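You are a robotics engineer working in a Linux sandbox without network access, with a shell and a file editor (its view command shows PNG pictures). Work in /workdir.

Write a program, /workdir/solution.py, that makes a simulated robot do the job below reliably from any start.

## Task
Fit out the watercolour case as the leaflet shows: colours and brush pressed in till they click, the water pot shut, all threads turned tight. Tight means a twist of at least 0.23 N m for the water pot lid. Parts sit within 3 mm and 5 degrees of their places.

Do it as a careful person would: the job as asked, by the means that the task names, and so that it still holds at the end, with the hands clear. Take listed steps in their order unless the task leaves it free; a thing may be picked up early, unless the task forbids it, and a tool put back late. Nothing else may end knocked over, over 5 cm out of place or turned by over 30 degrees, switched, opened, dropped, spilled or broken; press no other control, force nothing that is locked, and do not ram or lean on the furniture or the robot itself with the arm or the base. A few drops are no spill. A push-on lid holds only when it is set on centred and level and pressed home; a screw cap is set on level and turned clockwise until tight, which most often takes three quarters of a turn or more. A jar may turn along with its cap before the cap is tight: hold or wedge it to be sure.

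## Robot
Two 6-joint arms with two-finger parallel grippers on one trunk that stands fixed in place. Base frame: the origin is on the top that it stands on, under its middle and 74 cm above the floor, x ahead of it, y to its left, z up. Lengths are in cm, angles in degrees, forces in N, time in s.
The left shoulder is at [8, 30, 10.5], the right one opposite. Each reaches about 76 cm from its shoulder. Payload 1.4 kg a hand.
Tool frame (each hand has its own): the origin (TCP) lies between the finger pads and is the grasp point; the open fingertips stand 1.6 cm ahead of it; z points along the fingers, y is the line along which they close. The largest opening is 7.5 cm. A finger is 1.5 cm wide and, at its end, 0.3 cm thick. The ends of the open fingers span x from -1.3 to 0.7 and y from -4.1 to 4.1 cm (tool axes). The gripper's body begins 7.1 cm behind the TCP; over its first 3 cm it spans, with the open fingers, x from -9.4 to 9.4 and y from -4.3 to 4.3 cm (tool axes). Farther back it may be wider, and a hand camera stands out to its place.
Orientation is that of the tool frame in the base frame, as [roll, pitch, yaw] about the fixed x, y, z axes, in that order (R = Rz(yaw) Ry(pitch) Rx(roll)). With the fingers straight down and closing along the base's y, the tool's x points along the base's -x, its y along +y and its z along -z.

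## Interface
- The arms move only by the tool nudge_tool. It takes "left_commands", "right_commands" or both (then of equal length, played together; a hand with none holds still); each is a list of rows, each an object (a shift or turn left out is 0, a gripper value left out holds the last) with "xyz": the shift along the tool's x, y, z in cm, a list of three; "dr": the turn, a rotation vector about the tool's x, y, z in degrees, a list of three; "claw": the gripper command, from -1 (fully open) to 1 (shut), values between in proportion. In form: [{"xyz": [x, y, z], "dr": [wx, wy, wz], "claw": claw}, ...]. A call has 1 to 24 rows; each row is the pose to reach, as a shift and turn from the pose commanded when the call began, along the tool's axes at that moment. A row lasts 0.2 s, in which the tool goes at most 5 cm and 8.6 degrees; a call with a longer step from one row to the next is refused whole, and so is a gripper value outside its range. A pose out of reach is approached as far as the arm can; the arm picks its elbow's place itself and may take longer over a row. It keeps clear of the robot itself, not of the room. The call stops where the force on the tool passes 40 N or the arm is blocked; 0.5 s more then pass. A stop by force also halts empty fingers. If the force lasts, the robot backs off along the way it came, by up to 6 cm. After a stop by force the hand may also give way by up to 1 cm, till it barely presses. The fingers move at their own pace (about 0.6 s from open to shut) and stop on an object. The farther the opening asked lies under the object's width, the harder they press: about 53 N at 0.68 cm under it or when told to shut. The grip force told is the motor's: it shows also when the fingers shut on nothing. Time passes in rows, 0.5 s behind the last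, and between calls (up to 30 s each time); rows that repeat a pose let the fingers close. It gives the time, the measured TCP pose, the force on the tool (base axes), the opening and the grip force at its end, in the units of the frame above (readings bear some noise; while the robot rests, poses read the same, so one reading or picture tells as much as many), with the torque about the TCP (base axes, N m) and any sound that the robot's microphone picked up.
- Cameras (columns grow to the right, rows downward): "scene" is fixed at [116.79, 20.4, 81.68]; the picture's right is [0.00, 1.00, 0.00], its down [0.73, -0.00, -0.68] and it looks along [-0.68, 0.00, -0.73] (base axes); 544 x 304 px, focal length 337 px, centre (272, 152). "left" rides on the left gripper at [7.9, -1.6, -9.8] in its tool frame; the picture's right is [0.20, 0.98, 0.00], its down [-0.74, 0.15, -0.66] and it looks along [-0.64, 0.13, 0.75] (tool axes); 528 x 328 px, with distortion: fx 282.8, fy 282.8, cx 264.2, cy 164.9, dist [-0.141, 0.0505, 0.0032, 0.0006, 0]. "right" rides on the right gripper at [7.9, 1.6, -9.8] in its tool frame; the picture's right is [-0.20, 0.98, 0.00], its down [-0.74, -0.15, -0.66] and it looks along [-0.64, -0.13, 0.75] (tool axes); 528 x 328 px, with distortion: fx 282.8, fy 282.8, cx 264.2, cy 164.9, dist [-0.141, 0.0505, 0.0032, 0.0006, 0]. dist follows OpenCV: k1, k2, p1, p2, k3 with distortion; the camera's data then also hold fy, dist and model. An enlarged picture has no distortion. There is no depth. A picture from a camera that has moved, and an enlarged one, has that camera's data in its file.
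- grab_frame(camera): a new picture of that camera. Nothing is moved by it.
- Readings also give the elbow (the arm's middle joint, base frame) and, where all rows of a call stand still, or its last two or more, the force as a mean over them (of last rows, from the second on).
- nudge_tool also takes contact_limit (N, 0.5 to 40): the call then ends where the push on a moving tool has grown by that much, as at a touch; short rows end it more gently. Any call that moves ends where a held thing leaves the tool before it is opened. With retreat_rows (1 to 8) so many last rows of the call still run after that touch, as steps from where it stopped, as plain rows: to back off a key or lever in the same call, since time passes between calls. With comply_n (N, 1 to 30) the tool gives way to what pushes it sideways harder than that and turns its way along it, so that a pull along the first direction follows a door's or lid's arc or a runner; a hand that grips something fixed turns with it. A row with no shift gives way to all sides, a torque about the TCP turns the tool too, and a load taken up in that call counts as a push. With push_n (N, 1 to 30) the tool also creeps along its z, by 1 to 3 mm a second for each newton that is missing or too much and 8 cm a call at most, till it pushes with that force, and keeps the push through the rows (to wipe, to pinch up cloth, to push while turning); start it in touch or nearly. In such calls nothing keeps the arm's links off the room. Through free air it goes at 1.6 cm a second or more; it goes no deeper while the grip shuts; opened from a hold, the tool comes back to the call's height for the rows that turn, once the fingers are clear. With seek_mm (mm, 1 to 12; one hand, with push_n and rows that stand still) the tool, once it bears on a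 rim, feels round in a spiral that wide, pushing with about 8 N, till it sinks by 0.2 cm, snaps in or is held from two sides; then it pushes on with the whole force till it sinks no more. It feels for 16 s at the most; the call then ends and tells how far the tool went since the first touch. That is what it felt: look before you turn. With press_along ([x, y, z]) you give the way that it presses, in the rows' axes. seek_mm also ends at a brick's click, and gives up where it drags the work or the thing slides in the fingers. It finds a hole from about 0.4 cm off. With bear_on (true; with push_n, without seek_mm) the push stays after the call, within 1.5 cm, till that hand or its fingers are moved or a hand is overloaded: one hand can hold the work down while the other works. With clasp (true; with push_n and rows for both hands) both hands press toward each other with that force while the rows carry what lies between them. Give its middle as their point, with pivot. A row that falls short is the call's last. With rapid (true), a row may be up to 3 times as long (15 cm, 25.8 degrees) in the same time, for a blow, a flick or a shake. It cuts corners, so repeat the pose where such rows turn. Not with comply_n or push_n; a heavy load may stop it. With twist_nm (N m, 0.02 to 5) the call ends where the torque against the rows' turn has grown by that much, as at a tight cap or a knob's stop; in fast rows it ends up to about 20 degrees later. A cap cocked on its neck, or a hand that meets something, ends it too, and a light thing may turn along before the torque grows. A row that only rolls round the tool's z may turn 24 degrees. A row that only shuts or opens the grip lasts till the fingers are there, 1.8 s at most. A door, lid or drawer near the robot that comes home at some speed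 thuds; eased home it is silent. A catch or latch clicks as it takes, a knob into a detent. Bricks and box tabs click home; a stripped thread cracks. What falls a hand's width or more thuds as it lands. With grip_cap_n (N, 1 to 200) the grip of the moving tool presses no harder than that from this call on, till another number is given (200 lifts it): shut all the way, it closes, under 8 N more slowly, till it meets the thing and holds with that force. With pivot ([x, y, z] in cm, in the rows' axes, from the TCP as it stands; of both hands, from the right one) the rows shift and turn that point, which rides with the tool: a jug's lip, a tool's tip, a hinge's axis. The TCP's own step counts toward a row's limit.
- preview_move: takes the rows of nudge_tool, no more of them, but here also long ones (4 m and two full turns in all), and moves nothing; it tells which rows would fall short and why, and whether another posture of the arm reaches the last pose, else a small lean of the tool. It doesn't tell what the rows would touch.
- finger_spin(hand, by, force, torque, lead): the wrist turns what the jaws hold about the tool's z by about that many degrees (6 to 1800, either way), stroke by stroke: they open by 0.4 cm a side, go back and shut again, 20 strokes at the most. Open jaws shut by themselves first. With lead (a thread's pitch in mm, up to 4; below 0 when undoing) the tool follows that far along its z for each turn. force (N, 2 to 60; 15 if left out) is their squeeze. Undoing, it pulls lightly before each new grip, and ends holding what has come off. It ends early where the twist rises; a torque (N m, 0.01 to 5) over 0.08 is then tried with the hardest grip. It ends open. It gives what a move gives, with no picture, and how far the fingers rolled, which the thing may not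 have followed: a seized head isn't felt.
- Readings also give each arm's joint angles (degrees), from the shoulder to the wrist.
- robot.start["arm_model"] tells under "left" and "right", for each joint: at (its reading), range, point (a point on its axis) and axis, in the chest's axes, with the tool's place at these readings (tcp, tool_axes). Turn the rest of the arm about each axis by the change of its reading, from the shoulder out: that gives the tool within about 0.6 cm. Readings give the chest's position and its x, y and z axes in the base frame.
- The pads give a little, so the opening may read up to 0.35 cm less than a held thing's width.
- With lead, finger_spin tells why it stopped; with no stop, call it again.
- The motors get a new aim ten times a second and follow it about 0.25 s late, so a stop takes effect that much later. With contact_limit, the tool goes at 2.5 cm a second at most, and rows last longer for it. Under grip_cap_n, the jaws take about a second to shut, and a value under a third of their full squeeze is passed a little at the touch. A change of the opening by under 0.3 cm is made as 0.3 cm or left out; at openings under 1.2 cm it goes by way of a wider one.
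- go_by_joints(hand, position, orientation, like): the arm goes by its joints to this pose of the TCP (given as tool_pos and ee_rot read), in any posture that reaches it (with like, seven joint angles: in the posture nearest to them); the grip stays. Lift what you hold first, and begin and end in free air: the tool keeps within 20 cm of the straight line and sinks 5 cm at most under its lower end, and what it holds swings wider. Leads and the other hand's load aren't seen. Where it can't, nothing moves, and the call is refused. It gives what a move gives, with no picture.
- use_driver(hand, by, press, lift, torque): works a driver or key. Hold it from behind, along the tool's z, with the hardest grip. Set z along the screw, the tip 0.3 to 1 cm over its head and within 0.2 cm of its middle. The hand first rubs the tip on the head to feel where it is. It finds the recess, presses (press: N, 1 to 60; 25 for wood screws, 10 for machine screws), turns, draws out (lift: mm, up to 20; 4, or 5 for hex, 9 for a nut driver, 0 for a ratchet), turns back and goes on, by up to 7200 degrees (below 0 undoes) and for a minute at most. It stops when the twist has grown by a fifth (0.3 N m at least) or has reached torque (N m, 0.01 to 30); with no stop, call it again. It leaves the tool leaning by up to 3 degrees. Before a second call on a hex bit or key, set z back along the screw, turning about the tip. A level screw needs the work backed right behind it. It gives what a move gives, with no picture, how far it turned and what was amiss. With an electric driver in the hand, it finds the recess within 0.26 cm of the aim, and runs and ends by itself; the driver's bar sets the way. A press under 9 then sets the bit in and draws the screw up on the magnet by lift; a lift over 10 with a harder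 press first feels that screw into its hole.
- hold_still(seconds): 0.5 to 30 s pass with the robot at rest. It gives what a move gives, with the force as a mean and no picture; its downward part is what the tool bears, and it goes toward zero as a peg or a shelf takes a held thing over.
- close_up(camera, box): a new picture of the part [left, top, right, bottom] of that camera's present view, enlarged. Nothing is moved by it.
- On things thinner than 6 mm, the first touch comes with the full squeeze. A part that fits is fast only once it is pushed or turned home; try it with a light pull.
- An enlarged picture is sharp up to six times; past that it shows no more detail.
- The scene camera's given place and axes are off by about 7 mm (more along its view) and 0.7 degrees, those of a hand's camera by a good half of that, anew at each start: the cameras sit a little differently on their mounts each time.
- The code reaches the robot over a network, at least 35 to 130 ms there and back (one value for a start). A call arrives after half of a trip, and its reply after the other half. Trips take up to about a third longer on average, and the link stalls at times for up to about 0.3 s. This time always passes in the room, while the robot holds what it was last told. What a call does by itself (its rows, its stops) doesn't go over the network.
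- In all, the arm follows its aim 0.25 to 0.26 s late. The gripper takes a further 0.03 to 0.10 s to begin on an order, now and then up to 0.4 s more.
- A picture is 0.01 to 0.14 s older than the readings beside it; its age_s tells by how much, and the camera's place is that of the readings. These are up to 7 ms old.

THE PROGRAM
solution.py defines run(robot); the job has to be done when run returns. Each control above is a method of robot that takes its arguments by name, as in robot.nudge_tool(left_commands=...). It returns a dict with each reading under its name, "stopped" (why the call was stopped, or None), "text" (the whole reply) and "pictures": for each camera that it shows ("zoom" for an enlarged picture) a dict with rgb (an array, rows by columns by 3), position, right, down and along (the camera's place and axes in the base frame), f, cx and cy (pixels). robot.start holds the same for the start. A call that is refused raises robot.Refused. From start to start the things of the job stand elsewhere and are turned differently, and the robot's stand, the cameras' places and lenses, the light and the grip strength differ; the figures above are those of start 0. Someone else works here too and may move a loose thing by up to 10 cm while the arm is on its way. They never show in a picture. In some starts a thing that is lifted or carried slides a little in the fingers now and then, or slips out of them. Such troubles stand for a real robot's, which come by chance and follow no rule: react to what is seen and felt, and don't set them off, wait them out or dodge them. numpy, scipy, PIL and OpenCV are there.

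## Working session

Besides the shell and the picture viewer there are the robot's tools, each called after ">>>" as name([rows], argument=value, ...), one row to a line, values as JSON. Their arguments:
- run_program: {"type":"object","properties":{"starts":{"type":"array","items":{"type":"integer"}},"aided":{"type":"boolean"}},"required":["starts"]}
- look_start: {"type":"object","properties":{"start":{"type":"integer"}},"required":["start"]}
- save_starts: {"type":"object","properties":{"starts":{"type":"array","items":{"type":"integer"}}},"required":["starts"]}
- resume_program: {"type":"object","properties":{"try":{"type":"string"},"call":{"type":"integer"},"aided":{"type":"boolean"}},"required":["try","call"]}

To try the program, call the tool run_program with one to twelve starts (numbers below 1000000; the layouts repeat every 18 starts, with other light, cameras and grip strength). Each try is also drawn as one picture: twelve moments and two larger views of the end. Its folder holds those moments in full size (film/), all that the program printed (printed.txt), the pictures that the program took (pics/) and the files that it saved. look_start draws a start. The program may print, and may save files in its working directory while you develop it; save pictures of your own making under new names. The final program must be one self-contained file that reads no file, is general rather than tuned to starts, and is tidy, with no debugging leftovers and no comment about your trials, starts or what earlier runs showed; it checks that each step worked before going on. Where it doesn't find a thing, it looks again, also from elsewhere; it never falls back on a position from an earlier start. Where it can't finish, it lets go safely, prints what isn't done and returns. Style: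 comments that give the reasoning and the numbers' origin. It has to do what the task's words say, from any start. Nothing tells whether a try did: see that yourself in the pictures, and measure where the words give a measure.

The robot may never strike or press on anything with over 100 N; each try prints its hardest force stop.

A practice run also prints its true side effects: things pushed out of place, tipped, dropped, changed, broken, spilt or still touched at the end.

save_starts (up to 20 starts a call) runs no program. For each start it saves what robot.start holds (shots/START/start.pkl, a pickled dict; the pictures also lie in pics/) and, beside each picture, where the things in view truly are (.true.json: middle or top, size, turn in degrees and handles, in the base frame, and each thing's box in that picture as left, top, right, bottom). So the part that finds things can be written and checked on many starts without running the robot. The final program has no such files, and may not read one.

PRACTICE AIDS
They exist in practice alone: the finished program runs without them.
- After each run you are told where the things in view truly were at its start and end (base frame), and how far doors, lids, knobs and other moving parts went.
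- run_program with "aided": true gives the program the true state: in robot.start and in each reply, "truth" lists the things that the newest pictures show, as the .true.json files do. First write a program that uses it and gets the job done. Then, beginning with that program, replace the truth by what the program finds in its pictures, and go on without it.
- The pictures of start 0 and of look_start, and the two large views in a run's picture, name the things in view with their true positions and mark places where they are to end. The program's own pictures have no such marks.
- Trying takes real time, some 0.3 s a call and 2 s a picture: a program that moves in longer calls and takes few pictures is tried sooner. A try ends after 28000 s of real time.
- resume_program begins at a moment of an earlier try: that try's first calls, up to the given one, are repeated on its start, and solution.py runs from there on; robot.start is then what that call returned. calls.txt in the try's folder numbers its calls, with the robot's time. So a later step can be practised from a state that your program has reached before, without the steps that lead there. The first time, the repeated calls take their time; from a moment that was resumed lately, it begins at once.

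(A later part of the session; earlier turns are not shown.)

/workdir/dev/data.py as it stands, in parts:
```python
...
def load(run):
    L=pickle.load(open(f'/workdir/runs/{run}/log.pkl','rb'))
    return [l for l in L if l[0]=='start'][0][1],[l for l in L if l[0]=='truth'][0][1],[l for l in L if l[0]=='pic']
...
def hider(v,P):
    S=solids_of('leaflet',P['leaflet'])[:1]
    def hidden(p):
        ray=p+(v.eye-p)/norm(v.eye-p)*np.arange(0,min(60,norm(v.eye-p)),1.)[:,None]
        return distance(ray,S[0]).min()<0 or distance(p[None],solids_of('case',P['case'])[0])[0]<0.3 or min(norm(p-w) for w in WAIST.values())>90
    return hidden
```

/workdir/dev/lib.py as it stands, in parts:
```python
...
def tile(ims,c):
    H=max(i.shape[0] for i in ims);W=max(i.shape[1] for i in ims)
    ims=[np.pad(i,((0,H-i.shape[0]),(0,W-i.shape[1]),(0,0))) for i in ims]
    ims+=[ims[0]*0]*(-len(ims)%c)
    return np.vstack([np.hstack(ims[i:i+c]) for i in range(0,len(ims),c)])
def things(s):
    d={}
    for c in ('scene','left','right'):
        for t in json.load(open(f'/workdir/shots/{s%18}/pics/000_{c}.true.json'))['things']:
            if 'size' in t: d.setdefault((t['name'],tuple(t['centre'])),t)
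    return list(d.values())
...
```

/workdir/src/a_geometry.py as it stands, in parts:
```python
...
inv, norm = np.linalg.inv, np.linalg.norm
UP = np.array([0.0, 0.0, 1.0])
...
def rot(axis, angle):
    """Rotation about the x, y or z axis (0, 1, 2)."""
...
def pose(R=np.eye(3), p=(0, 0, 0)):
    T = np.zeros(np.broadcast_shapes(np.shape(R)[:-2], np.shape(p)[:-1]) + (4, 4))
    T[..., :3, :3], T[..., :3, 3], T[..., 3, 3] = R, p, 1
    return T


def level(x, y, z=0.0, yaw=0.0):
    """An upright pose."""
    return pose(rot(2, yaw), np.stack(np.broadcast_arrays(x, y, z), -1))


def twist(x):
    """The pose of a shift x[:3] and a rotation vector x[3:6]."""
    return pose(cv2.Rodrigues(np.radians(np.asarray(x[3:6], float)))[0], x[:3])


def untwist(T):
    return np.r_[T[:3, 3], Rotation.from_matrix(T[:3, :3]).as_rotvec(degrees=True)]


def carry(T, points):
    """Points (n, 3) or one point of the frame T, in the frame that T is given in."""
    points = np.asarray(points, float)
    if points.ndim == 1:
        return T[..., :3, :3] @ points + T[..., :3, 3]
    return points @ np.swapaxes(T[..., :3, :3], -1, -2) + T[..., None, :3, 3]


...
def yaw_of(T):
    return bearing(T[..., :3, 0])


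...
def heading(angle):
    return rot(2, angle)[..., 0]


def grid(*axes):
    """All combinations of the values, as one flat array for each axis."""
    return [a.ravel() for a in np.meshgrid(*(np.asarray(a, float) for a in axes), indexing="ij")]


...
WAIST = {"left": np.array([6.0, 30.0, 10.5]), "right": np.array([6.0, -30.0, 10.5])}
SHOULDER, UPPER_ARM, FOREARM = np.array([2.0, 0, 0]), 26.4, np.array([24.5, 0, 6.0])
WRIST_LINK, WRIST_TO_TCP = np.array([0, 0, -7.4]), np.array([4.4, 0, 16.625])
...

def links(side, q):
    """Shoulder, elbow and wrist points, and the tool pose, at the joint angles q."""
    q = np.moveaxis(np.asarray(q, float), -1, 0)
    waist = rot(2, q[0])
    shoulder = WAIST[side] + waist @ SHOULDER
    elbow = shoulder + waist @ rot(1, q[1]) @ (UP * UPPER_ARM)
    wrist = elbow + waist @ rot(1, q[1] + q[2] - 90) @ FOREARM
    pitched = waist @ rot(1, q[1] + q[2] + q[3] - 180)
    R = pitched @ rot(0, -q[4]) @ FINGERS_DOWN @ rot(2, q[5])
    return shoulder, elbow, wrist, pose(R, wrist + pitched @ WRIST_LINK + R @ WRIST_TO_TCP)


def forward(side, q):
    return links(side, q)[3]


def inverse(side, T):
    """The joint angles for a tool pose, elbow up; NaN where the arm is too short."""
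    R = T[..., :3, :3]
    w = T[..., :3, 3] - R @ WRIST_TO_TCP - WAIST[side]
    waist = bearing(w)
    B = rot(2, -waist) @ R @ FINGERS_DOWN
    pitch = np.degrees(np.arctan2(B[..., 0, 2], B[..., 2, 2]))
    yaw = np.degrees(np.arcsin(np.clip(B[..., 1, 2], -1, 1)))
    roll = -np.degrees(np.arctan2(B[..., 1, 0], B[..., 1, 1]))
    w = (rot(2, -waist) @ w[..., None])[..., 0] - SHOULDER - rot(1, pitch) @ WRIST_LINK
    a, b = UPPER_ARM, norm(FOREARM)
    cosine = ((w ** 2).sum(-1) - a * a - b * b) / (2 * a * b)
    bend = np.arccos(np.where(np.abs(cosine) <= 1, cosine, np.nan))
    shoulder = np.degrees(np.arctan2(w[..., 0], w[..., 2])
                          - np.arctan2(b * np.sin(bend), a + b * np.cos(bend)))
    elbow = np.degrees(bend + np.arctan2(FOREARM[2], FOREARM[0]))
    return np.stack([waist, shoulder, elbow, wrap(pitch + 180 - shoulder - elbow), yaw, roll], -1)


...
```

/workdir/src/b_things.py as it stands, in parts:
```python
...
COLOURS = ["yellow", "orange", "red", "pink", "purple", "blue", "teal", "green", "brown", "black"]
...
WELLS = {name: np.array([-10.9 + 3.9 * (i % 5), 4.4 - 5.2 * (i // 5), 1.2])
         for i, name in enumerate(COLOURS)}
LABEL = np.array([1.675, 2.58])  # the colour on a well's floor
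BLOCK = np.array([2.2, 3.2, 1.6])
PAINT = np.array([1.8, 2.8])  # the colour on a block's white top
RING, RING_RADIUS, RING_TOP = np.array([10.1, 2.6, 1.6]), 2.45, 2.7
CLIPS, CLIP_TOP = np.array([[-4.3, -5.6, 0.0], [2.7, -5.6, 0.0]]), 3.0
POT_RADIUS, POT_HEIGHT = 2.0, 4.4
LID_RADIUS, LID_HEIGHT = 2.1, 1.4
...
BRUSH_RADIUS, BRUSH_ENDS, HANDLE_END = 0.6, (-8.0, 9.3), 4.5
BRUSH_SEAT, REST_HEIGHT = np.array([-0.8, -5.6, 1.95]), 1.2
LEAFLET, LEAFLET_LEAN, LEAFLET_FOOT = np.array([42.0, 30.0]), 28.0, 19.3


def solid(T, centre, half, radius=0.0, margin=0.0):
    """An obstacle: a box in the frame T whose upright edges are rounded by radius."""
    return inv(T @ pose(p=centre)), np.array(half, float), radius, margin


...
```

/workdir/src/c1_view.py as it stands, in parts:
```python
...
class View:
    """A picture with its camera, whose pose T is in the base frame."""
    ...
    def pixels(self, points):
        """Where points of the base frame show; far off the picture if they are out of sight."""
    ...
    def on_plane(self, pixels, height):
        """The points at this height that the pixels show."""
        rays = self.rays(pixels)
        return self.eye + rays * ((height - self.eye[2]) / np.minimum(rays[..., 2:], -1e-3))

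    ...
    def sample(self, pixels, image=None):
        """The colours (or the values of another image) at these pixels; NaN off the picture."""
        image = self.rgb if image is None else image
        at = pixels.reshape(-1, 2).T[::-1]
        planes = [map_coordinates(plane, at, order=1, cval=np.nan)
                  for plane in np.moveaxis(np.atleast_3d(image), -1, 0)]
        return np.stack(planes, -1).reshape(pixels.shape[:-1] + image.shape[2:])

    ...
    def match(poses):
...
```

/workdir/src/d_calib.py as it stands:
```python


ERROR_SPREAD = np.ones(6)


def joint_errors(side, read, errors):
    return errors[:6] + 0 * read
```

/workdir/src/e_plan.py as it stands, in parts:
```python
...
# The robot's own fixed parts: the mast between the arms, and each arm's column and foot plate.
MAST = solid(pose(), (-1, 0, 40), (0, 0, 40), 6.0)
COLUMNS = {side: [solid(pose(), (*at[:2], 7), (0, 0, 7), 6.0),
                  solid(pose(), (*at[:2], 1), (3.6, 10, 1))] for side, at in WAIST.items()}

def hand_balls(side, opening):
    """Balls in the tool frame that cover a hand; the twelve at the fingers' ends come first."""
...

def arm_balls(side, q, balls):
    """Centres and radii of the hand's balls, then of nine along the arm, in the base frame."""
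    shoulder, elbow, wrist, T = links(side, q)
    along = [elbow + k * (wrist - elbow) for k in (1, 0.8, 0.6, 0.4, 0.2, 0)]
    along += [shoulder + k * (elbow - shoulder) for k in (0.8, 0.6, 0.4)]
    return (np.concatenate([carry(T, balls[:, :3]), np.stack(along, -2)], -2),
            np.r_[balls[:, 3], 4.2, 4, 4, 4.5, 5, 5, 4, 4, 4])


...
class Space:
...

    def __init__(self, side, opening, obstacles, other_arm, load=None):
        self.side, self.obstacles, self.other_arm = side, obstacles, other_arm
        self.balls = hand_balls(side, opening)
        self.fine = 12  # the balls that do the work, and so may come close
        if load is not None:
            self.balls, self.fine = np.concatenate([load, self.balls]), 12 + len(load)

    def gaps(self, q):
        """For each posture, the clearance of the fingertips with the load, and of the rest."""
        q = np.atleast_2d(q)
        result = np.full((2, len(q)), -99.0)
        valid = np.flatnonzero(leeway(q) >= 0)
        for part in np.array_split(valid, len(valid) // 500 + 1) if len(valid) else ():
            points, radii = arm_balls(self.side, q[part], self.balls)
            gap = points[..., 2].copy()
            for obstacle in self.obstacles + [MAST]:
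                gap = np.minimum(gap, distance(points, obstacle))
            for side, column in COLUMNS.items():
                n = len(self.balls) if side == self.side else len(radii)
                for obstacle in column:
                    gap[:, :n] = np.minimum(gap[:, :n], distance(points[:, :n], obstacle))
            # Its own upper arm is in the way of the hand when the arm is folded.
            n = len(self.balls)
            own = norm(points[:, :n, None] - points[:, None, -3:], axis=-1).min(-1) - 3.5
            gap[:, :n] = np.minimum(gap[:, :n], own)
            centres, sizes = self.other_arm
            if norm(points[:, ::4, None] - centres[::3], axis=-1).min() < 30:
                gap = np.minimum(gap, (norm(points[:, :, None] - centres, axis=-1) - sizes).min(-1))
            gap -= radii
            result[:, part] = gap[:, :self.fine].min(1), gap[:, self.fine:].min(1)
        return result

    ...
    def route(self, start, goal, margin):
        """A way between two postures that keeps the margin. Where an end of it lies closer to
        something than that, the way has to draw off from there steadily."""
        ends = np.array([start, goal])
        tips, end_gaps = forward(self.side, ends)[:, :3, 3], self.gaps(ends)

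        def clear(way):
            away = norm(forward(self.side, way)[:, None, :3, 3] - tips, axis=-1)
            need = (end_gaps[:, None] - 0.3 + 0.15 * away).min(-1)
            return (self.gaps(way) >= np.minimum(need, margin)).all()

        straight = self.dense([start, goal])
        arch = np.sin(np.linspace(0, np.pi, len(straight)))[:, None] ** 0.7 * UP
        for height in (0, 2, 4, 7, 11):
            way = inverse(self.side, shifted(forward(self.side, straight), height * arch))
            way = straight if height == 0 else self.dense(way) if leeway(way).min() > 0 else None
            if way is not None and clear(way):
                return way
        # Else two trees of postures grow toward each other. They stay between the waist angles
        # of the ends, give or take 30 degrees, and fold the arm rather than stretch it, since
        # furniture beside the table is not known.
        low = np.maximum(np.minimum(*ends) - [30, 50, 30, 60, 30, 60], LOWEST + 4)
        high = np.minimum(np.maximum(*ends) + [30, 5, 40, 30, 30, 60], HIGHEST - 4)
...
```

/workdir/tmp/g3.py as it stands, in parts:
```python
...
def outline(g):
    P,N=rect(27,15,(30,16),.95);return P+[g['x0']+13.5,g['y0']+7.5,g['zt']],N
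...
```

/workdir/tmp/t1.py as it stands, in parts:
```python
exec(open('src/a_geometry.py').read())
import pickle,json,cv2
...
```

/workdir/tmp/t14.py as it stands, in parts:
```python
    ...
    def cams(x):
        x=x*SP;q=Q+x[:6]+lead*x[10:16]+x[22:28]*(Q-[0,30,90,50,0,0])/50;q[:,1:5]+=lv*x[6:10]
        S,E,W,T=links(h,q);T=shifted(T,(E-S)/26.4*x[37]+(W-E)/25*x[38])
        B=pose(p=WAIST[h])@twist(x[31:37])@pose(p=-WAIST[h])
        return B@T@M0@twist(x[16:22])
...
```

```bash
cd /workdir; python3 - <<'E'
import re
s=open('src/a_geometry.py').read()
s=s.replace('''def links(side, q):
    """Shoulder, elbow and wrist points, and the tool pose, at the joint angles q."""
    q = np.moveaxis(np.asarray(q, float), -1, 0)
    waist = rot(2, q[0])
    shoulder = WAIST[side] + waist @ SHOULDER''','''def links(base, q):
    """Shoulder, elbow and wrist points and the tool pose, for an arm with its waist at base."""
    q = np.moveaxis(np.asarray(q, float), -1, 0)
    waist = base[:3, :3] @ rot(2, q[0])
    shoulder = base[:3, 3] + waist @ SHOULDER''')
s=s.replace('''def forward(side, q):
    return links(side, q)[3]''','''def forward(base, q):
    return links(base, q)[3]''')
s=s.replace('''def inverse(side, T):''','''def inverse(base, T):''').replace('''    R = T[..., :3, :3]
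    w = T[..., :3, 3] - R @ WRIST_TO_TCP - WAIST[side]''','''    T = inv(base) @ T
    R = T[..., :3, :3]
    w = T[..., :3, 3] - R @ WRIST_TO_TCP''')
s=s.replace('''def untwist(T):
    return np.r_[T[:3, 3], Rotation.from_matrix(T[:3, :3]).as_rotvec(degrees=True)]''','''def untwist(T):
    return np.concatenate([T[..., :3, 3], Rotation.from_matrix(T[..., :3, :3]).as_rotvec(degrees=True)], -1)''')
s+='''

def jacobian(base, q):
    """The TCP's shift and turn (base axes) for one degree of each joint, a column each."""
    T, moved = forward(base, q), forward(base, q + 0.01 * np.eye(6))
    return untwist(pose(moved[:, :3, :3] @ T[:3, :3].T, moved[:, :3, 3] - T[:3, 3])).T / 0.01
'''
open('src/a_geometry.py','w').write(s)
s=open('src/e_plan.py').read()
s=s.replace('def arm_balls(side, q, balls):','def arm_balls(base, q, balls):').replace('links(side, q)','links(base, q)')
s=s.replace('''    def __init__(self, side, opening, obstacles, other_arm, load=None):
        self.side, self.obstacles, self.other_arm = side, obstacles, other_arm
        self.balls = hand_balls(side, opening)''','''    def __init__(self, hand, opening, obstacles, other, load=None):
        self.side, self.base, self.obstacles = hand.side, hand.base, obstacles
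        self.other_arm = arm_balls(other.base, other.q, hand_balls(other.side, other.opening))
        self.balls = hand_balls(hand.side, opening)''')
s=s.replace('arm_balls(self.side,','arm_balls(self.base,').replace('forward(self.side,','forward(self.base,').replace('inverse(self.side,','inverse(self.base,')
s=s.replace('MAST = solid(pose(), (-1, 0, 40), (0, 0, 40), 6.0)','MAST = solid(pose(), (0, 0, 10), (0, 0, 10), 5.5)').replace('solid(pose(), (*at[:2], 1), (3.6, 10, 1))','solid(pose(), (*at[:2], 1), (*FOOT_PLATE / 2, 1))')
open('src/e_plan.py','w').write(s)
s=open('src/b_things.py').read()
s=s.replace('LABEL = np.array([1.675, 2.58])','LABEL = np.array([1.73, 2.64])').replace('PAINT = np.array([1.8, 2.8])','PAINT = np.array([1.9, 2.9])')
s=s.replace('POT_RADIUS, POT_HEIGHT = 2.0, 4.4','POT_RADIUS, POT_HEIGHT, MOUTH_RADIUS = 2.0, 4.4, 1.5')
s=s.replace('''28.0, 19.3
''','''28.0, 19.3
FOOT_PLATE = np.array([7.2, 20.0])  # the dark plate that each arm stands on
''')
open('src/b_things.py','w').write(s)
E
rm src/d_calib.py
cat > src/c2_find.py <<'E'


# The paints as the cameras show them beside a white of 255.
PAINTS = np.array([[252, 240, 50], [250, 158, 32], [228, 42, 32], [251, 168, 210], [121, 53, 174],
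                   [42, 87, 217], [32, 190, 194], [71, 165, 42], [155, 86, 38], [42, 38, 38]], float)


def unlikeness(rgb, white):
    """How far colours are from each of the ten paints; about 1 for a fair match. The hue counts
    most, as the exposure is only known roughly."""
    a, b = np.nan_to_num(rgb, nan=255.0)[..., None, :] * (255 / white) + 25, PAINTS + 25
    top, paint_top = a.max(-1, keepdims=True), b.max(-1, keepdims=True)
    return ((a / top - b / paint_top) ** 2).sum(-1) / 0.2 ** 2 + (np.log(top / paint_top)[..., 0] / 0.3) ** 2


def well_colours(filled):
    """Where the colour of each well lies in the case's frame, and its size."""
    return (np.array([WELLS[c] + UP * BLOCK[2] * (c in filled) for c in COLOURS]),
            np.array([PAINT if c in filled else LABEL for c in COLOURS]))


def find_case(view, guess, reach, turn, filled=()):
    """Search round the guess for the pattern of the ten wells' colours. Gives the best pose and
    its score, to which each colour that is there adds about 0.7."""
    step, pad = 0.4, 32  # cells of a top view; no well lies over 32 cells from the case's middle
    cells = int(reach / step)
    span = step * np.arange(-cells - pad, cells + pad + 1)
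    x, y = np.meshgrid(span + guess[0, 3], span + guess[1, 3], indexing="ij")
    spots = well_colours(filled)[0]
    white = np.percentile(view.rgb.max(2), 97)
    planes = {}
    for z in set(spots[:, 2]):
        at = view.pixels(np.stack([x, y, 0 * x + z], -1))
        seen = ((at >= 0) & (at <= view.size - 1)).all(-1)
        planes[z] = np.zeros(x.shape + (10,), np.float32)
        planes[z][seen] = np.exp(-unlikeness(view.sample(at[seen]), white) / 2)
    # A colour counts by how much it stands out from its surroundings, so plain wood gives nothing.
    maps = [planes[z][..., k] for k, z in enumerate(spots[:, 2])]
    maps = [np.maximum(cv2.blur(m, (3, 3)) - cv2.blur(m, (11, 11)), 0) ** 0.5 for m in maps]
    best, n = (guess, -1), 2 * cells + 1
    for yaw in yaw_of(guess) + np.arange(-turn, turn + 0.1, 2.5):
        offsets = np.round(spots @ rot(2, yaw).T / step).astype(int) + pad
        total = sum(m[i:i + n, j:j + n] for m, (i, j, _) in zip(maps, offsets))
        i, j = np.unravel_index(total.argmax(), total.shape)
        if total[i, j] > best[1]:
            best = level(x[i + pad, 0], y[0, j + pad], 0, yaw), total[i, j]
    return best


def rectangle(size, counts=(5, 7)):
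    """Points on the sides of a level rectangle, clear of its corners, and the sides' normals."""
    points, normals = [], []
    for axis, count in ((1, counts[0]), (0, counts[1])):
        for sign, along in itertools.product((-1, 1), np.linspace(-0.78, 0.78, count)):
            normals.append(np.eye(3)[axis] * sign)
            points.append((normals[-1] + np.eye(3)[1 - axis] * along) * np.r_[size, 0] / 2)
    return np.array(points), np.array(normals)


def across_outline(view, T, points, tangents, inside):
    """The pixels of an outline's points (in the frame T), and its normals in the picture,
    which point away from the points inside."""
    at = view.pixels(carry(T, points))
    along = view.pixels(carry(T, points + 0.01 * tangents)) - at
    across = np.c_[-along[:, 1], along[:, 0]] / (norm(along, axis=1)[:, None] + 1e-9)
    return at, across * np.sign(((at - view.pixels(carry(T, inside))) * across).sum(1))[:, None]


def scan(view, at, across, reach, inner, outer, image=None):
    """Look across an outline for the step from the colour inner toward the colour outer. Gives
    the pixels found, and which of them can be trusted."""
    steps = np.arange(-np.ceil(reach) - 3, np.ceil(reach) + 3.1, 0.5)
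    colours = view.sample(at[:, None] + across[:, None] * steps[:, None], image)
    shape = (len(at), colours.shape[2])
    inner, contrast = np.broadcast_to(inner, shape), np.broadcast_to(np.subtract(outer, inner), shape)
    size = np.maximum(norm(contrast, axis=1), 1)[:, None]
    mix = ((colours - inner[:, None]) * contrast[:, None]).sum(2) / size ** 2
    slope = np.nan_to_num(gaussian_filter1d(mix, 1.3, axis=1, order=1))
    # Of several steps the right one has the inner colour just behind it.
    behind = np.nan_to_num(norm(colours - inner[:, None], axis=2) / size, nan=9)
    behind = np.minimum(np.roll(behind, 4, axis=1), np.roll(behind, 6, axis=1))
    rows, k = np.arange(len(at)), (slope * (behind < 0.33))[:, 6:-6].argmax(1) + 6
    before, peak, after = slope[rows, k - 1], slope[rows, k], slope[rows, k + 1]
    offset = steps[k] + 0.25 * (after - before) / np.maximum(2 * peak - before - after, 1e-6)
    rise = np.max([mix[rows, k + d] for d in (2, 3, 4, 5)], axis=0)
    good = (peak > 0.045) & (peak >= np.maximum(before, after)) & (behind[rows, k] < 0.33) & (rise > 0.5)
    return at + across * np.clip(offset, -reach - 1, reach + 1)[:, None], good


class Fit:
    """A thing's pose T, fitted to the edges of a picture; share is the part of its outline that
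    was found where it should be."""

    def __init__(self, view, T, edges, spread, reach):
        """edges(T, reach) gives outline points in the thing's frame, their normals in the picture
        and what scan found. spread is how far T may be off (shifts and turns in its own frame),
        reach the same in pixels."""
        # A seventh unknown: blur moves an edge toward its dark side, by 0.35 pixels or so.
        spread, x = np.r_[np.maximum(spread, 1e-4), 0.12], np.zeros(7)
        self.T, self.share = T, 0.0
        for window in (reach, max(reach / 2, 2.5), 2.5, 1.5):
            points, across, found, good = edges(self.T, window)
            self.agree = np.zeros(len(good), bool)
            if good.sum() < 6:
                return

            def misses(x):
                at = view.pixels(carry(T @ twist(x * spread), points[good]))
                return ((at - found[good]) * across[good]).sum(1) - 0.35 + x[6] * spread[6]

            # Gauss-Newton, with less weight on edges that lie far from the outline.
            for _ in range(4):
                r = misses(x)
                J = np.array([misses(x + 0.01 * e) - r for e in np.eye(7)]).T / 0.01
                soft = max(0.3, 1.5 * np.median(np.abs(r)))
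                weight = 1 / (1 + (r / soft) ** 2) / (2 * soft) ** 2
                H = J.T @ (J * weight[:, None])
                x = x - np.linalg.solve(H + np.eye(7), J.T @ (weight * r) + x)
            self.T = T @ twist(x * spread)
        r = np.abs(misses(x))
        self.agree[good] = r < 1.0
        self.share, self.error, self.strain = self.agree.mean(), np.median(r), norm(x)
        self.covariance = (inv(H + np.eye(7)) * np.outer(spread, spread))[:6, :6]


def colour_within(view, T, centre, size):
    x, y = grid(np.linspace(-0.25, 0.25, 3) * size[0], np.linspace(-0.3, 0.3, 5) * size[1])
    colours = view.sample(view.pixels(carry(T, centre + np.c_[x, y, 0 * x])))
    return np.median(np.nan_to_num(colours, nan=128), axis=0)


def white_round(view, T, centre, size):
    """The colour of the white rim, 0.15 cm wide, round a patch of paint."""
    points = np.concatenate([rectangle(size + k)[0] for k in (0.05, 0.15, 0.25)]) + centre
    colours = np.nan_to_num(view.sample(view.pixels(carry(T, points))))
    return np.maximum(colours[np.argsort(-colours.min(1))[2:14]].mean(0), 1)


def fit_patches(view, T, centres, sizes, spread, reach):
    """Fit the outlines of white-rimmed patches of colour that lie level in the frame T."""
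    sides = [rectangle(size) for size in sizes]
    points = np.concatenate([p + centre for (p, _), centre in zip(sides, centres)])
    normals, count = np.concatenate([n for _, n in sides]), len(sides[0][0])

    def edges(T, window):
        inner = np.array([colour_within(view, T, c, s) for c, s in zip(centres, sizes)])
        white = np.max([white_round(view, T, c, s) for c, s in zip(centres, sizes)], axis=0)
        at, across = across_outline(view, T, points, np.cross(UP, normals), points - 0.1 * normals)
        return points, across, *scan(view, at, across, window, np.repeat(inner, count, 0), white)

    return Fit(view, T, edges, spread, reach)


def fit_block(view, T, spread, reach):
    return fit_patches(view, T, [UP * BLOCK[2]], [PAINT], spread, reach)


def paint_of(view, T):
    """How unlike each of the ten paints the top of the block at T is."""
    return unlikeness(*(f(view, T, UP * BLOCK[2], PAINT) for f in (colour_within, white_round)))


# What is dark about the lid (all of it) and the pot (its mouth): circles, as (radius, height).
DARK = {"lid": [(LID_RADIUS, 0.0), (LID_RADIUS, LID_HEIGHT)], "pot": [(MOUTH_RADIUS, POT_HEIGHT)]}


def silhouette(view, T, name):
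    """The points of the dark circles that lie on their common outline, and the outline's area."""
    spokes = heading(np.arange(0, 360, 10))
    points = np.concatenate([radius * spokes + UP * z for radius, z in DARK[name]])
    at = view.pixels(carry(T, points)).astype(np.float32)
    hull = cv2.convexHull(at, returnPoints=False)[:, 0]
    return points[hull], cv2.contourArea(at[hull])


def fit_round(view, T, name, spread, reach):
    middle = UP * np.mean([z for _, z in DARK[name]])
    red = view.rgb[..., :1]  # wood, metal and white are all bright in red

    def edges(T, window):
        points = silhouette(view, T, name)[0]
        at, across = across_outline(view, T, points, np.cross(UP, points), 0 * points + middle)
        inner = np.median(np.nan_to_num(view.sample(view.pixels(carry(T, (points + middle) / 2)), red)))
        return points, across, *scan(view, at, across, window, [inner], [2 * inner + 50], red)

    return Fit(view, T, edges, spread, reach)


def redness(view):
    """Low for the brush's red handle, high for wood, white and dark things."""
    return 255 * (view.rgb[..., 1:2] + 12) / (view.rgb[..., :1] + 12)


def fit_brush(view, T, spread, reach):
    """Fit the red handle: its two long sides, where it is a plain cylinder, and both its ends."""
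    image, axis = redness(view), UP * BRUSH_RADIUS
    along = np.outer(np.linspace(BRUSH_ENDS[0] + 2.8, HANDLE_END - 0.4, 16), [1, 0, 0]) + axis

    def edges(T, window):
        eye = carry(inv(T), view.eye)
        side = np.cross([1, 0, 0], eye - axis)
        side /= norm(side)
        front = np.cross(side, [1, 0, 0])
        # At each end the outline follows the rim's near half, or the far half if that end faces the camera.
        rim = [np.cos(a) * front + np.sin(a) * side for a in np.radians([-30, -15, 0, 15, 30])]
        ends = [(x * np.eye(3)[0] + axis + radius * np.array(rim) * far, x * 0.9)
                for x, radius, far in ((BRUSH_ENDS[0], 0.45, -1 if eye[0] < BRUSH_ENDS[0] else 1),
                                       (HANDLE_END, BRUSH_RADIUS, 1))]
        points = np.concatenate([along + BRUSH_RADIUS * side, along - BRUSH_RADIUS * side] + [p for p, _ in ends])
        tangents = np.r_[np.tile([1, 0, 0], (32, 1)), np.tile(np.cross([1, 0, 0], rim), (2, 1))]
        inside = np.concatenate([along, along] + [p * [0, 1, 1] + [x, 0, 0] for p, x in ends])
        at, across = across_outline(view, T, points, tangents, inside)
        inner = np.percentile(np.nan_to_num(view.sample(view.pixels(carry(T, along)), image), nan=255), 20)
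        return points, across, *scan(view, at, across, window, [inner], [inner + 110], image)

    return Fit(view, T, edges, spread, reach)


def spots(view, image, thresholds, height, areas):
    """Spots of an image that lie under a threshold: their outlines in pixels, and on the plane at
    this height, if their area there is in range."""
    for threshold in thresholds:
        contours, nesting = cv2.findContours((image < threshold).astype(np.uint8), cv2.RETR_CCOMP, cv2.CHAIN_APPROX_NONE)
        for contour, nest in zip(contours, nesting[0] if contours else ()):
            contour = contour[:, 0]
            if nest[3] >= 0 or not 14 < len(contour) < 900 or contour.min() == 0 or (contour == view.size - 1).any():
                continue
            out = contour - contour.mean(0)  # a contour runs half a pixel inside the edge
            contour = (contour + 0.5 * out / np.maximum(norm(out, axis=1), 1)[:, None])[::len(out) // 60 + 1]
            flat = view.on_plane(contour, height)[:, :2].astype(np.float32)
            if areas[0] < cv2.contourArea(flat) < areas[1]:
                yield contour.astype(np.float32), flat


def grounded(view, T, height):
    """The upright pose on the table at which a thing's point of that height shows as it does at T."""
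    top = view.on_plane(view.pixels(carry(T, UP * height)), height)
    return level(top[0], top[1], 0, yaw_of(T))


def find_blocks(view, hidden):
    """The blocks that stand upright on the table, as (pose, paint_of). hidden tells for a point
    whether something else is seen there."""
    found, tried = [], []
    for channel in (2, 1, 0):
        for _, flat in spots(view, view.rgb[..., channel], (50, 75, 100, 130, 165, 185, 205, 228), BLOCK[2], (3, 8)):
            centre, sides, angle = cv2.minAreaRect(flat)
            T = level(*centre, 0, angle + 90 * (sides[0] > sides[1]))
            if (np.abs(np.sort(sides) / PAINT - 1).max() > 0.3 or cv2.contourArea(flat) < 0.74 * np.prod(sides)
                    or any(norm(T[:3, 3] - B[:3, 3]) < 1.5 for B, _ in found)
                    or sum(norm(T[:3, 3] - p) < 1 for p in tried) > 2 or hidden(carry(T, UP * BLOCK[2]))):
                continue
            tried.append(T[:3, 3])
            fit = fit_block(view, T, (1, 1, 0.02 * view.eye[2], 1, 1, 15), 3)
            if fit.share >= 0.7 and paint_of(view, fit.T).min() < 5:
                found.append((grounded(view, fit.T, BLOCK[2]), paint_of(view, fit.T)))
    return found


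def find_round(view, hidden):
    """The lid and the open pot on the table, as (name, pose, misfit)."""
    found = []
    for contour, flat in spots(view, view.rgb.max(2), (45, 65, 90, 115), 1.0, (5, 45)):
        area, fits = cv2.contourArea(contour), []
        if area < 0.9 * cv2.contourArea(cv2.convexHull(contour)):
            continue
        for name, height in (("lid", LID_HEIGHT / 2), ("pot", POT_HEIGHT)):
            top = view.on_plane(np.array(cv2.minAreaRect(contour)[0]), height)
            T = level(top[0], top[1])
            if abs(np.log(area / silhouette(view, T, name)[1])) < 0.3 and not hidden(top):
                fit = fit_round(view, T, name, (1, 1, 0.012 * view.eye[2], 0, 0, 0), 3)
                if fit.share > 0.75 and fit.strain < 5:
                    fits.append((name, grounded(view, fit.T, height), fit.error + 1 - fit.share + 0.05 * fit.strain))
        found += sorted(fits, key=lambda f: f[2])[:1]
    return found


def find_brush(view, hidden):
    """The brush on its rest or on the table, as (pose, misfit)."""
    found, length = [], HANDLE_END - BRUSH_ENDS[0]
    for _, flat in spots(view, redness(view)[..., 0], (90, 110, 130), REST_HEIGHT + BRUSH_RADIUS, (8, 32)):
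        centre, sides, angle = cv2.minAreaRect(flat)
        if abs(max(sides) / length - 1) > 0.17 or min(sides) > 2.8 or hidden(np.r_[centre, 1.8]):
            continue
        # Its ends differ by the brown hair beyond one of them.
        poses = [level(*centre, REST_HEIGHT, angle + 90 * (sides[0] < sides[1]) + turn)
                 @ level(-(HANDLE_END + BRUSH_ENDS[0]) / 2, 0) for turn in (0, 180)]
        hair = [np.nan_to_num(view.sample(view.pixels(carry(T, [[x, 0, BRUSH_RADIUS] for x in (6.8, 7.2, 7.6)])))[:, 1],
                              nan=160).mean() for T in poses]
        if min(hair) < 0.72 * max(hair):
            fit = fit_brush(view, poses[np.argmin(hair)], (1, 1, 0.3, 0, 0.5, 5), 4)
            if fit.share > 0.6:
                found.append((level(*fit.T[:3, 3], yaw_of(fit.T)), 1 - fit.share))
    return found


def find_foot_plates(view):
    """The shift in pixels that lays the outlines of the arms' dark foot plates onto the picture."""
    points, normals = rectangle(FOOT_PLATE, (4, 10))
    inner, outer = (view.pixels(np.concatenate([points + k * normals + at * [1, 1, 0] + 0.5 * UP for at in WAIST.values()]))
                    for k in (-0.7, 0.7))
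    shifts = np.array(grid(*[np.arange(-16, 16.1, 0.5)] * 2)).T  # three times the camera's 0.7 degrees
    inner, outer = (view.sample(at + shifts[:, None]) for at in (inner, outer))
    wood = np.clip((outer[..., 0] - outer[..., 2]) / 40, 0, 1)
    score = np.nansum(np.clip(outer[..., 0] / (inner[..., 0] + 20) - 1, 0, 1) * wood, axis=1)
    return shifts[(score - (shifts ** 2).sum(1) / 100).argmax()]
E
cat > tmp/t16.py <<'E'
from dev.data import *
for s in list(range(20))+[24,25,27]:
    st=pickle.load(open(f'shots/{s}/start.pkl','rb'));v=View(st['pictures']['scene'])
    sh=find_foot_plates(v);tr=json.load(open(f'shots/{s}/pics/000_scene.true.json'))['things']
    d=[(np.array(t['box'][:2])+t['box'][2:])/2-.5-v.pixels(np.array(t['centre'])) for t in tr if 'block' in t['name']]
    print(s,sh,np.median(d,0),end=' | ')
print()
out=pickle.load(open('tmp/obs.pkl','rb'));CAM=pickle.load(open('tmp/cams.pkl','rb'))
for run,(st,P,res) in out.items():
    pics=load(run)[2];VV=[(View(l[2]),'tile') for l in pics if l[4]=='tile']
    for o,c in zip(res,CAM[run,True]): v=View(o['v']);v.T=c;VV.append((v,o['tag']))
    t0=time.time()
    for v,tag in VV:
        hd=hider(v,P);o=[]
        best={}
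        for n,T,m in find_round(v,hd)+[('brush',*f) for f in find_brush(v,hd)]:
            e=untwist(inv(P[n])@T);k=(n,round(e[0]),round(e[1]))
            if k not in best or m<best[k][0]: best[k]=(m,e)
        for k,(m,e) in best.items(): o.append('%s %s %.2f'%(k[0],e[[0,1,2,5]] if k[0]=='brush' else e[:2],m))
        if o or tag in('pot','lid','brush'): print(run[-2:],tag,o)
    print((time.time()-t0)/len(VV))
E
./py tmp/t16.py
```

```text
0 [-0.5  3.5] [-1.15  1.95] | 1 [-4.  -1.5] [-4.15 -2.57] | 2 [1. 0.] [ 1.18 -1.39] | 3 [-1.   0.5] [-1.    0.07] | 4 [3.5 0. ] [ 3.22 -0.91] | 5 [-2.5  2. ] [-2.53  0.95] | 6 [-6.5  6. ] [-7.37  4.23] | 7 [4. 4.] [2.96 3.08] | 8 [-6. -2.] [-6.5  -3.91] | 9 [-1.  -1.5] [-1.18 -2.28] | 10 [2.5 3.5] [3.12 1.6 ] | 11 [-4.5 -5. ] [-3.06 -5.03] | 12 [ 0.5 -0.5] [ 0.62 -1.19] | 13 [1. 0.] [ 0.85 -0.46] | 14 [ 3. -1.] [ 2.22 -3.2 ] | 15 [-2.   2.5] [-0.2   2.08] | 16 [2.5 4.5] [1.61 5.1 ] | 17 [-1.5 -6. ] [-1.47 -5.95] | 18 [1.  1.5] [ 1.28 -0.52] | 19 [-1.  4.] [-0.29  5.47] | 24 [-1.5 -6. ] [-0.02 -7.49] | 25 [-0.5  5.5] [-0.25  4.48] | 27 [-4.  -0.5] [-4.41 -0.62] | 
36 tile ['brush [ 0.36 -0.05  0.07  0.75] 0.02']
36 tile ['lid [-0.53  0.04] 0.10']
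36 case ['pot [ 0.44 -0.19] 0.47', 'brush [0.03 0.02 0.06 0.1 ] 0.02']
36 case ['lid [-0.21 -0.07] 0.10', 'brush [0.08 0.07 0.01 0.13] 0.00']
36 case ['lid [-0.31 -0.08] 0.10', 'brush [  -2.87    0.16   -0.1  -179.97] 0.19']
36 case ['brush [-0.01  0.12 -0.    0.17] 0.05']
36 pot ['lid [-0.54  0.02] 0.12']
36 pot []
36 brush ['brush [0.03 0.03 0.06 0.31] 0.00']
36 brush ['brush [ 0.07 -0.06  0.13  0.12] 0.00']
36 lid ['lid [-0.28 -0.08] 0.14']
36 lid ['lid [-0.41 -0.03] 0.17']
0.030253887176513672
37 tile ['pot [ 0.19 -2.71] 0.59', 'brush [ 1.84 -2.54 -0.14 -0.19] 0.07']
37 tile ['lid [-0.57  2.33] 0.32']
37 case ['pot [ 0.43 -0.12] 0.69', 'brush [ 0.36  0.18 -0.22  0.11] 0.07']
37 case ['pot [ 0.36 -0.12] 0.53']
37 case ['brush [0.03 0.07 0.11 0.52] 0.00']
37 case ['pot [ 0.21 -0.17] 0.68']
37 case ['pot [0.5  0.24] 0.57', 'brush [-0.02 -0.05  0.07  0.36] 0.05']
37 lid ['lid [-0.12  0.  ] 0.13']
37 lid ['lid [-0.24 -0.02] 0.16']
37 pot ['lid [-0.1  0.2] 0.08']
37 pot []
37 brush ['pot [ 0.15 -0.11] 0.30', 'lid [-0.11  0.05] 0.09']
37 brush ['pot [ 0.28 -0.18] 0.79', 'brush [ 0.02 -0.02  0.03 -0.14] 0.02']
37 b0 ['brush [  -1.39    0.23   -0.08 -179.78] 0.36']
37 b4 ['pot [ 0.52 -0.14] 0.58']
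37 b7 ['pot [ 0.39 -0.11] 0.29', 'lid [-0.29 -0.01] 0.22']
37 b1 ['brush [ 0.11  0.02  0.05 -0.34] 0.00']
0.043030080795288084
43 tile ['pot [ 2.04 -3.19] 0.58']
43 tile ['pot [ 2.07 -3.19] 0.46']
43 tile ['pot [ 2.06 -3.22] 0.81']
43 tile ['lid [-1.8   3.17] 0.33', 'pot [ 2.   -3.24] 0.29']
43 case ['pot [0.18 0.16] 0.49', 'brush [-0.04  0.24 -0.07 -0.06] 0.00']
43 case ['pot [0.09 0.14] 0.23']
43 case ['brush [0.1  0.02 0.04 0.28] 0.00']
43 case ['pot [-0.09 -0.43] 0.15']
43 lid ['lid [ 0.04 -0.08] 0.32']
43 lid ['lid [ 0.12 -0.06] 0.30']
43 b3 ['lid [ 0.05 -0.08] 0.14']
43 pot []
43 pot ['pot [ 0.03 -0.  ] 0.64', 'lid [ 0.03 -0.08] 0.18']
43 brush ['brush [ 0.1   0.07 -0.04 -0.32] 0.02']
43 brush ['brush [ 0.08  0.04  0.01 -0.12] 0.00']
43 b6 ['pot [0.34 0.23] 0.27', 'lid [-0.12 -0.2 ] 0.11']
0.033692976524089945
45 tile ['pot [-0.36 -1.3 ] 0.91', 'lid [0.99 1.07] 0.14']
45 tile ['pot [-0.38 -1.32] 0.64', 'lid [0.99 1.07] 0.16', 'brush [-0.33 -1.22 -0.04  0.3 ] 0.02']
45 tile ['lid [0.98 1.08] 0.12']
45 tile ['lid [0.98 1.07] 0.14']
45 case ['pot [0.55 0.06] 0.66']
45 case ['brush [0.08 0.07 0.07 0.27] 0.00']
45 case ['pot [0.44 0.09] 0.38', 'lid [-0.24  0.1 ] 0.19']
45 case ['pot [0.31 0.21] 0.59', 'brush [0.03 0.14 0.09 0.6 ] 0.02']
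45 b4 ['brush [0.12 0.05 0.02 0.47] 0.21']
45 b2 ['brush [0.2  0.11 0.01 0.17] 0.00']
45 b8 ['lid [ 0.07 -0.09] 0.08']
45 brush ['pot [0.17 0.09] 1.00', 'lid [-0.08  0.01] 0.24', 'brush [0.08 0.07 0.05 0.37] 0.00']
45 brush ['brush [ 0.03  0.03 -0.01  0.27] 0.10']
45 pot ['lid [ 0.1  -0.13] 0.08']
0.03723006065075214
```

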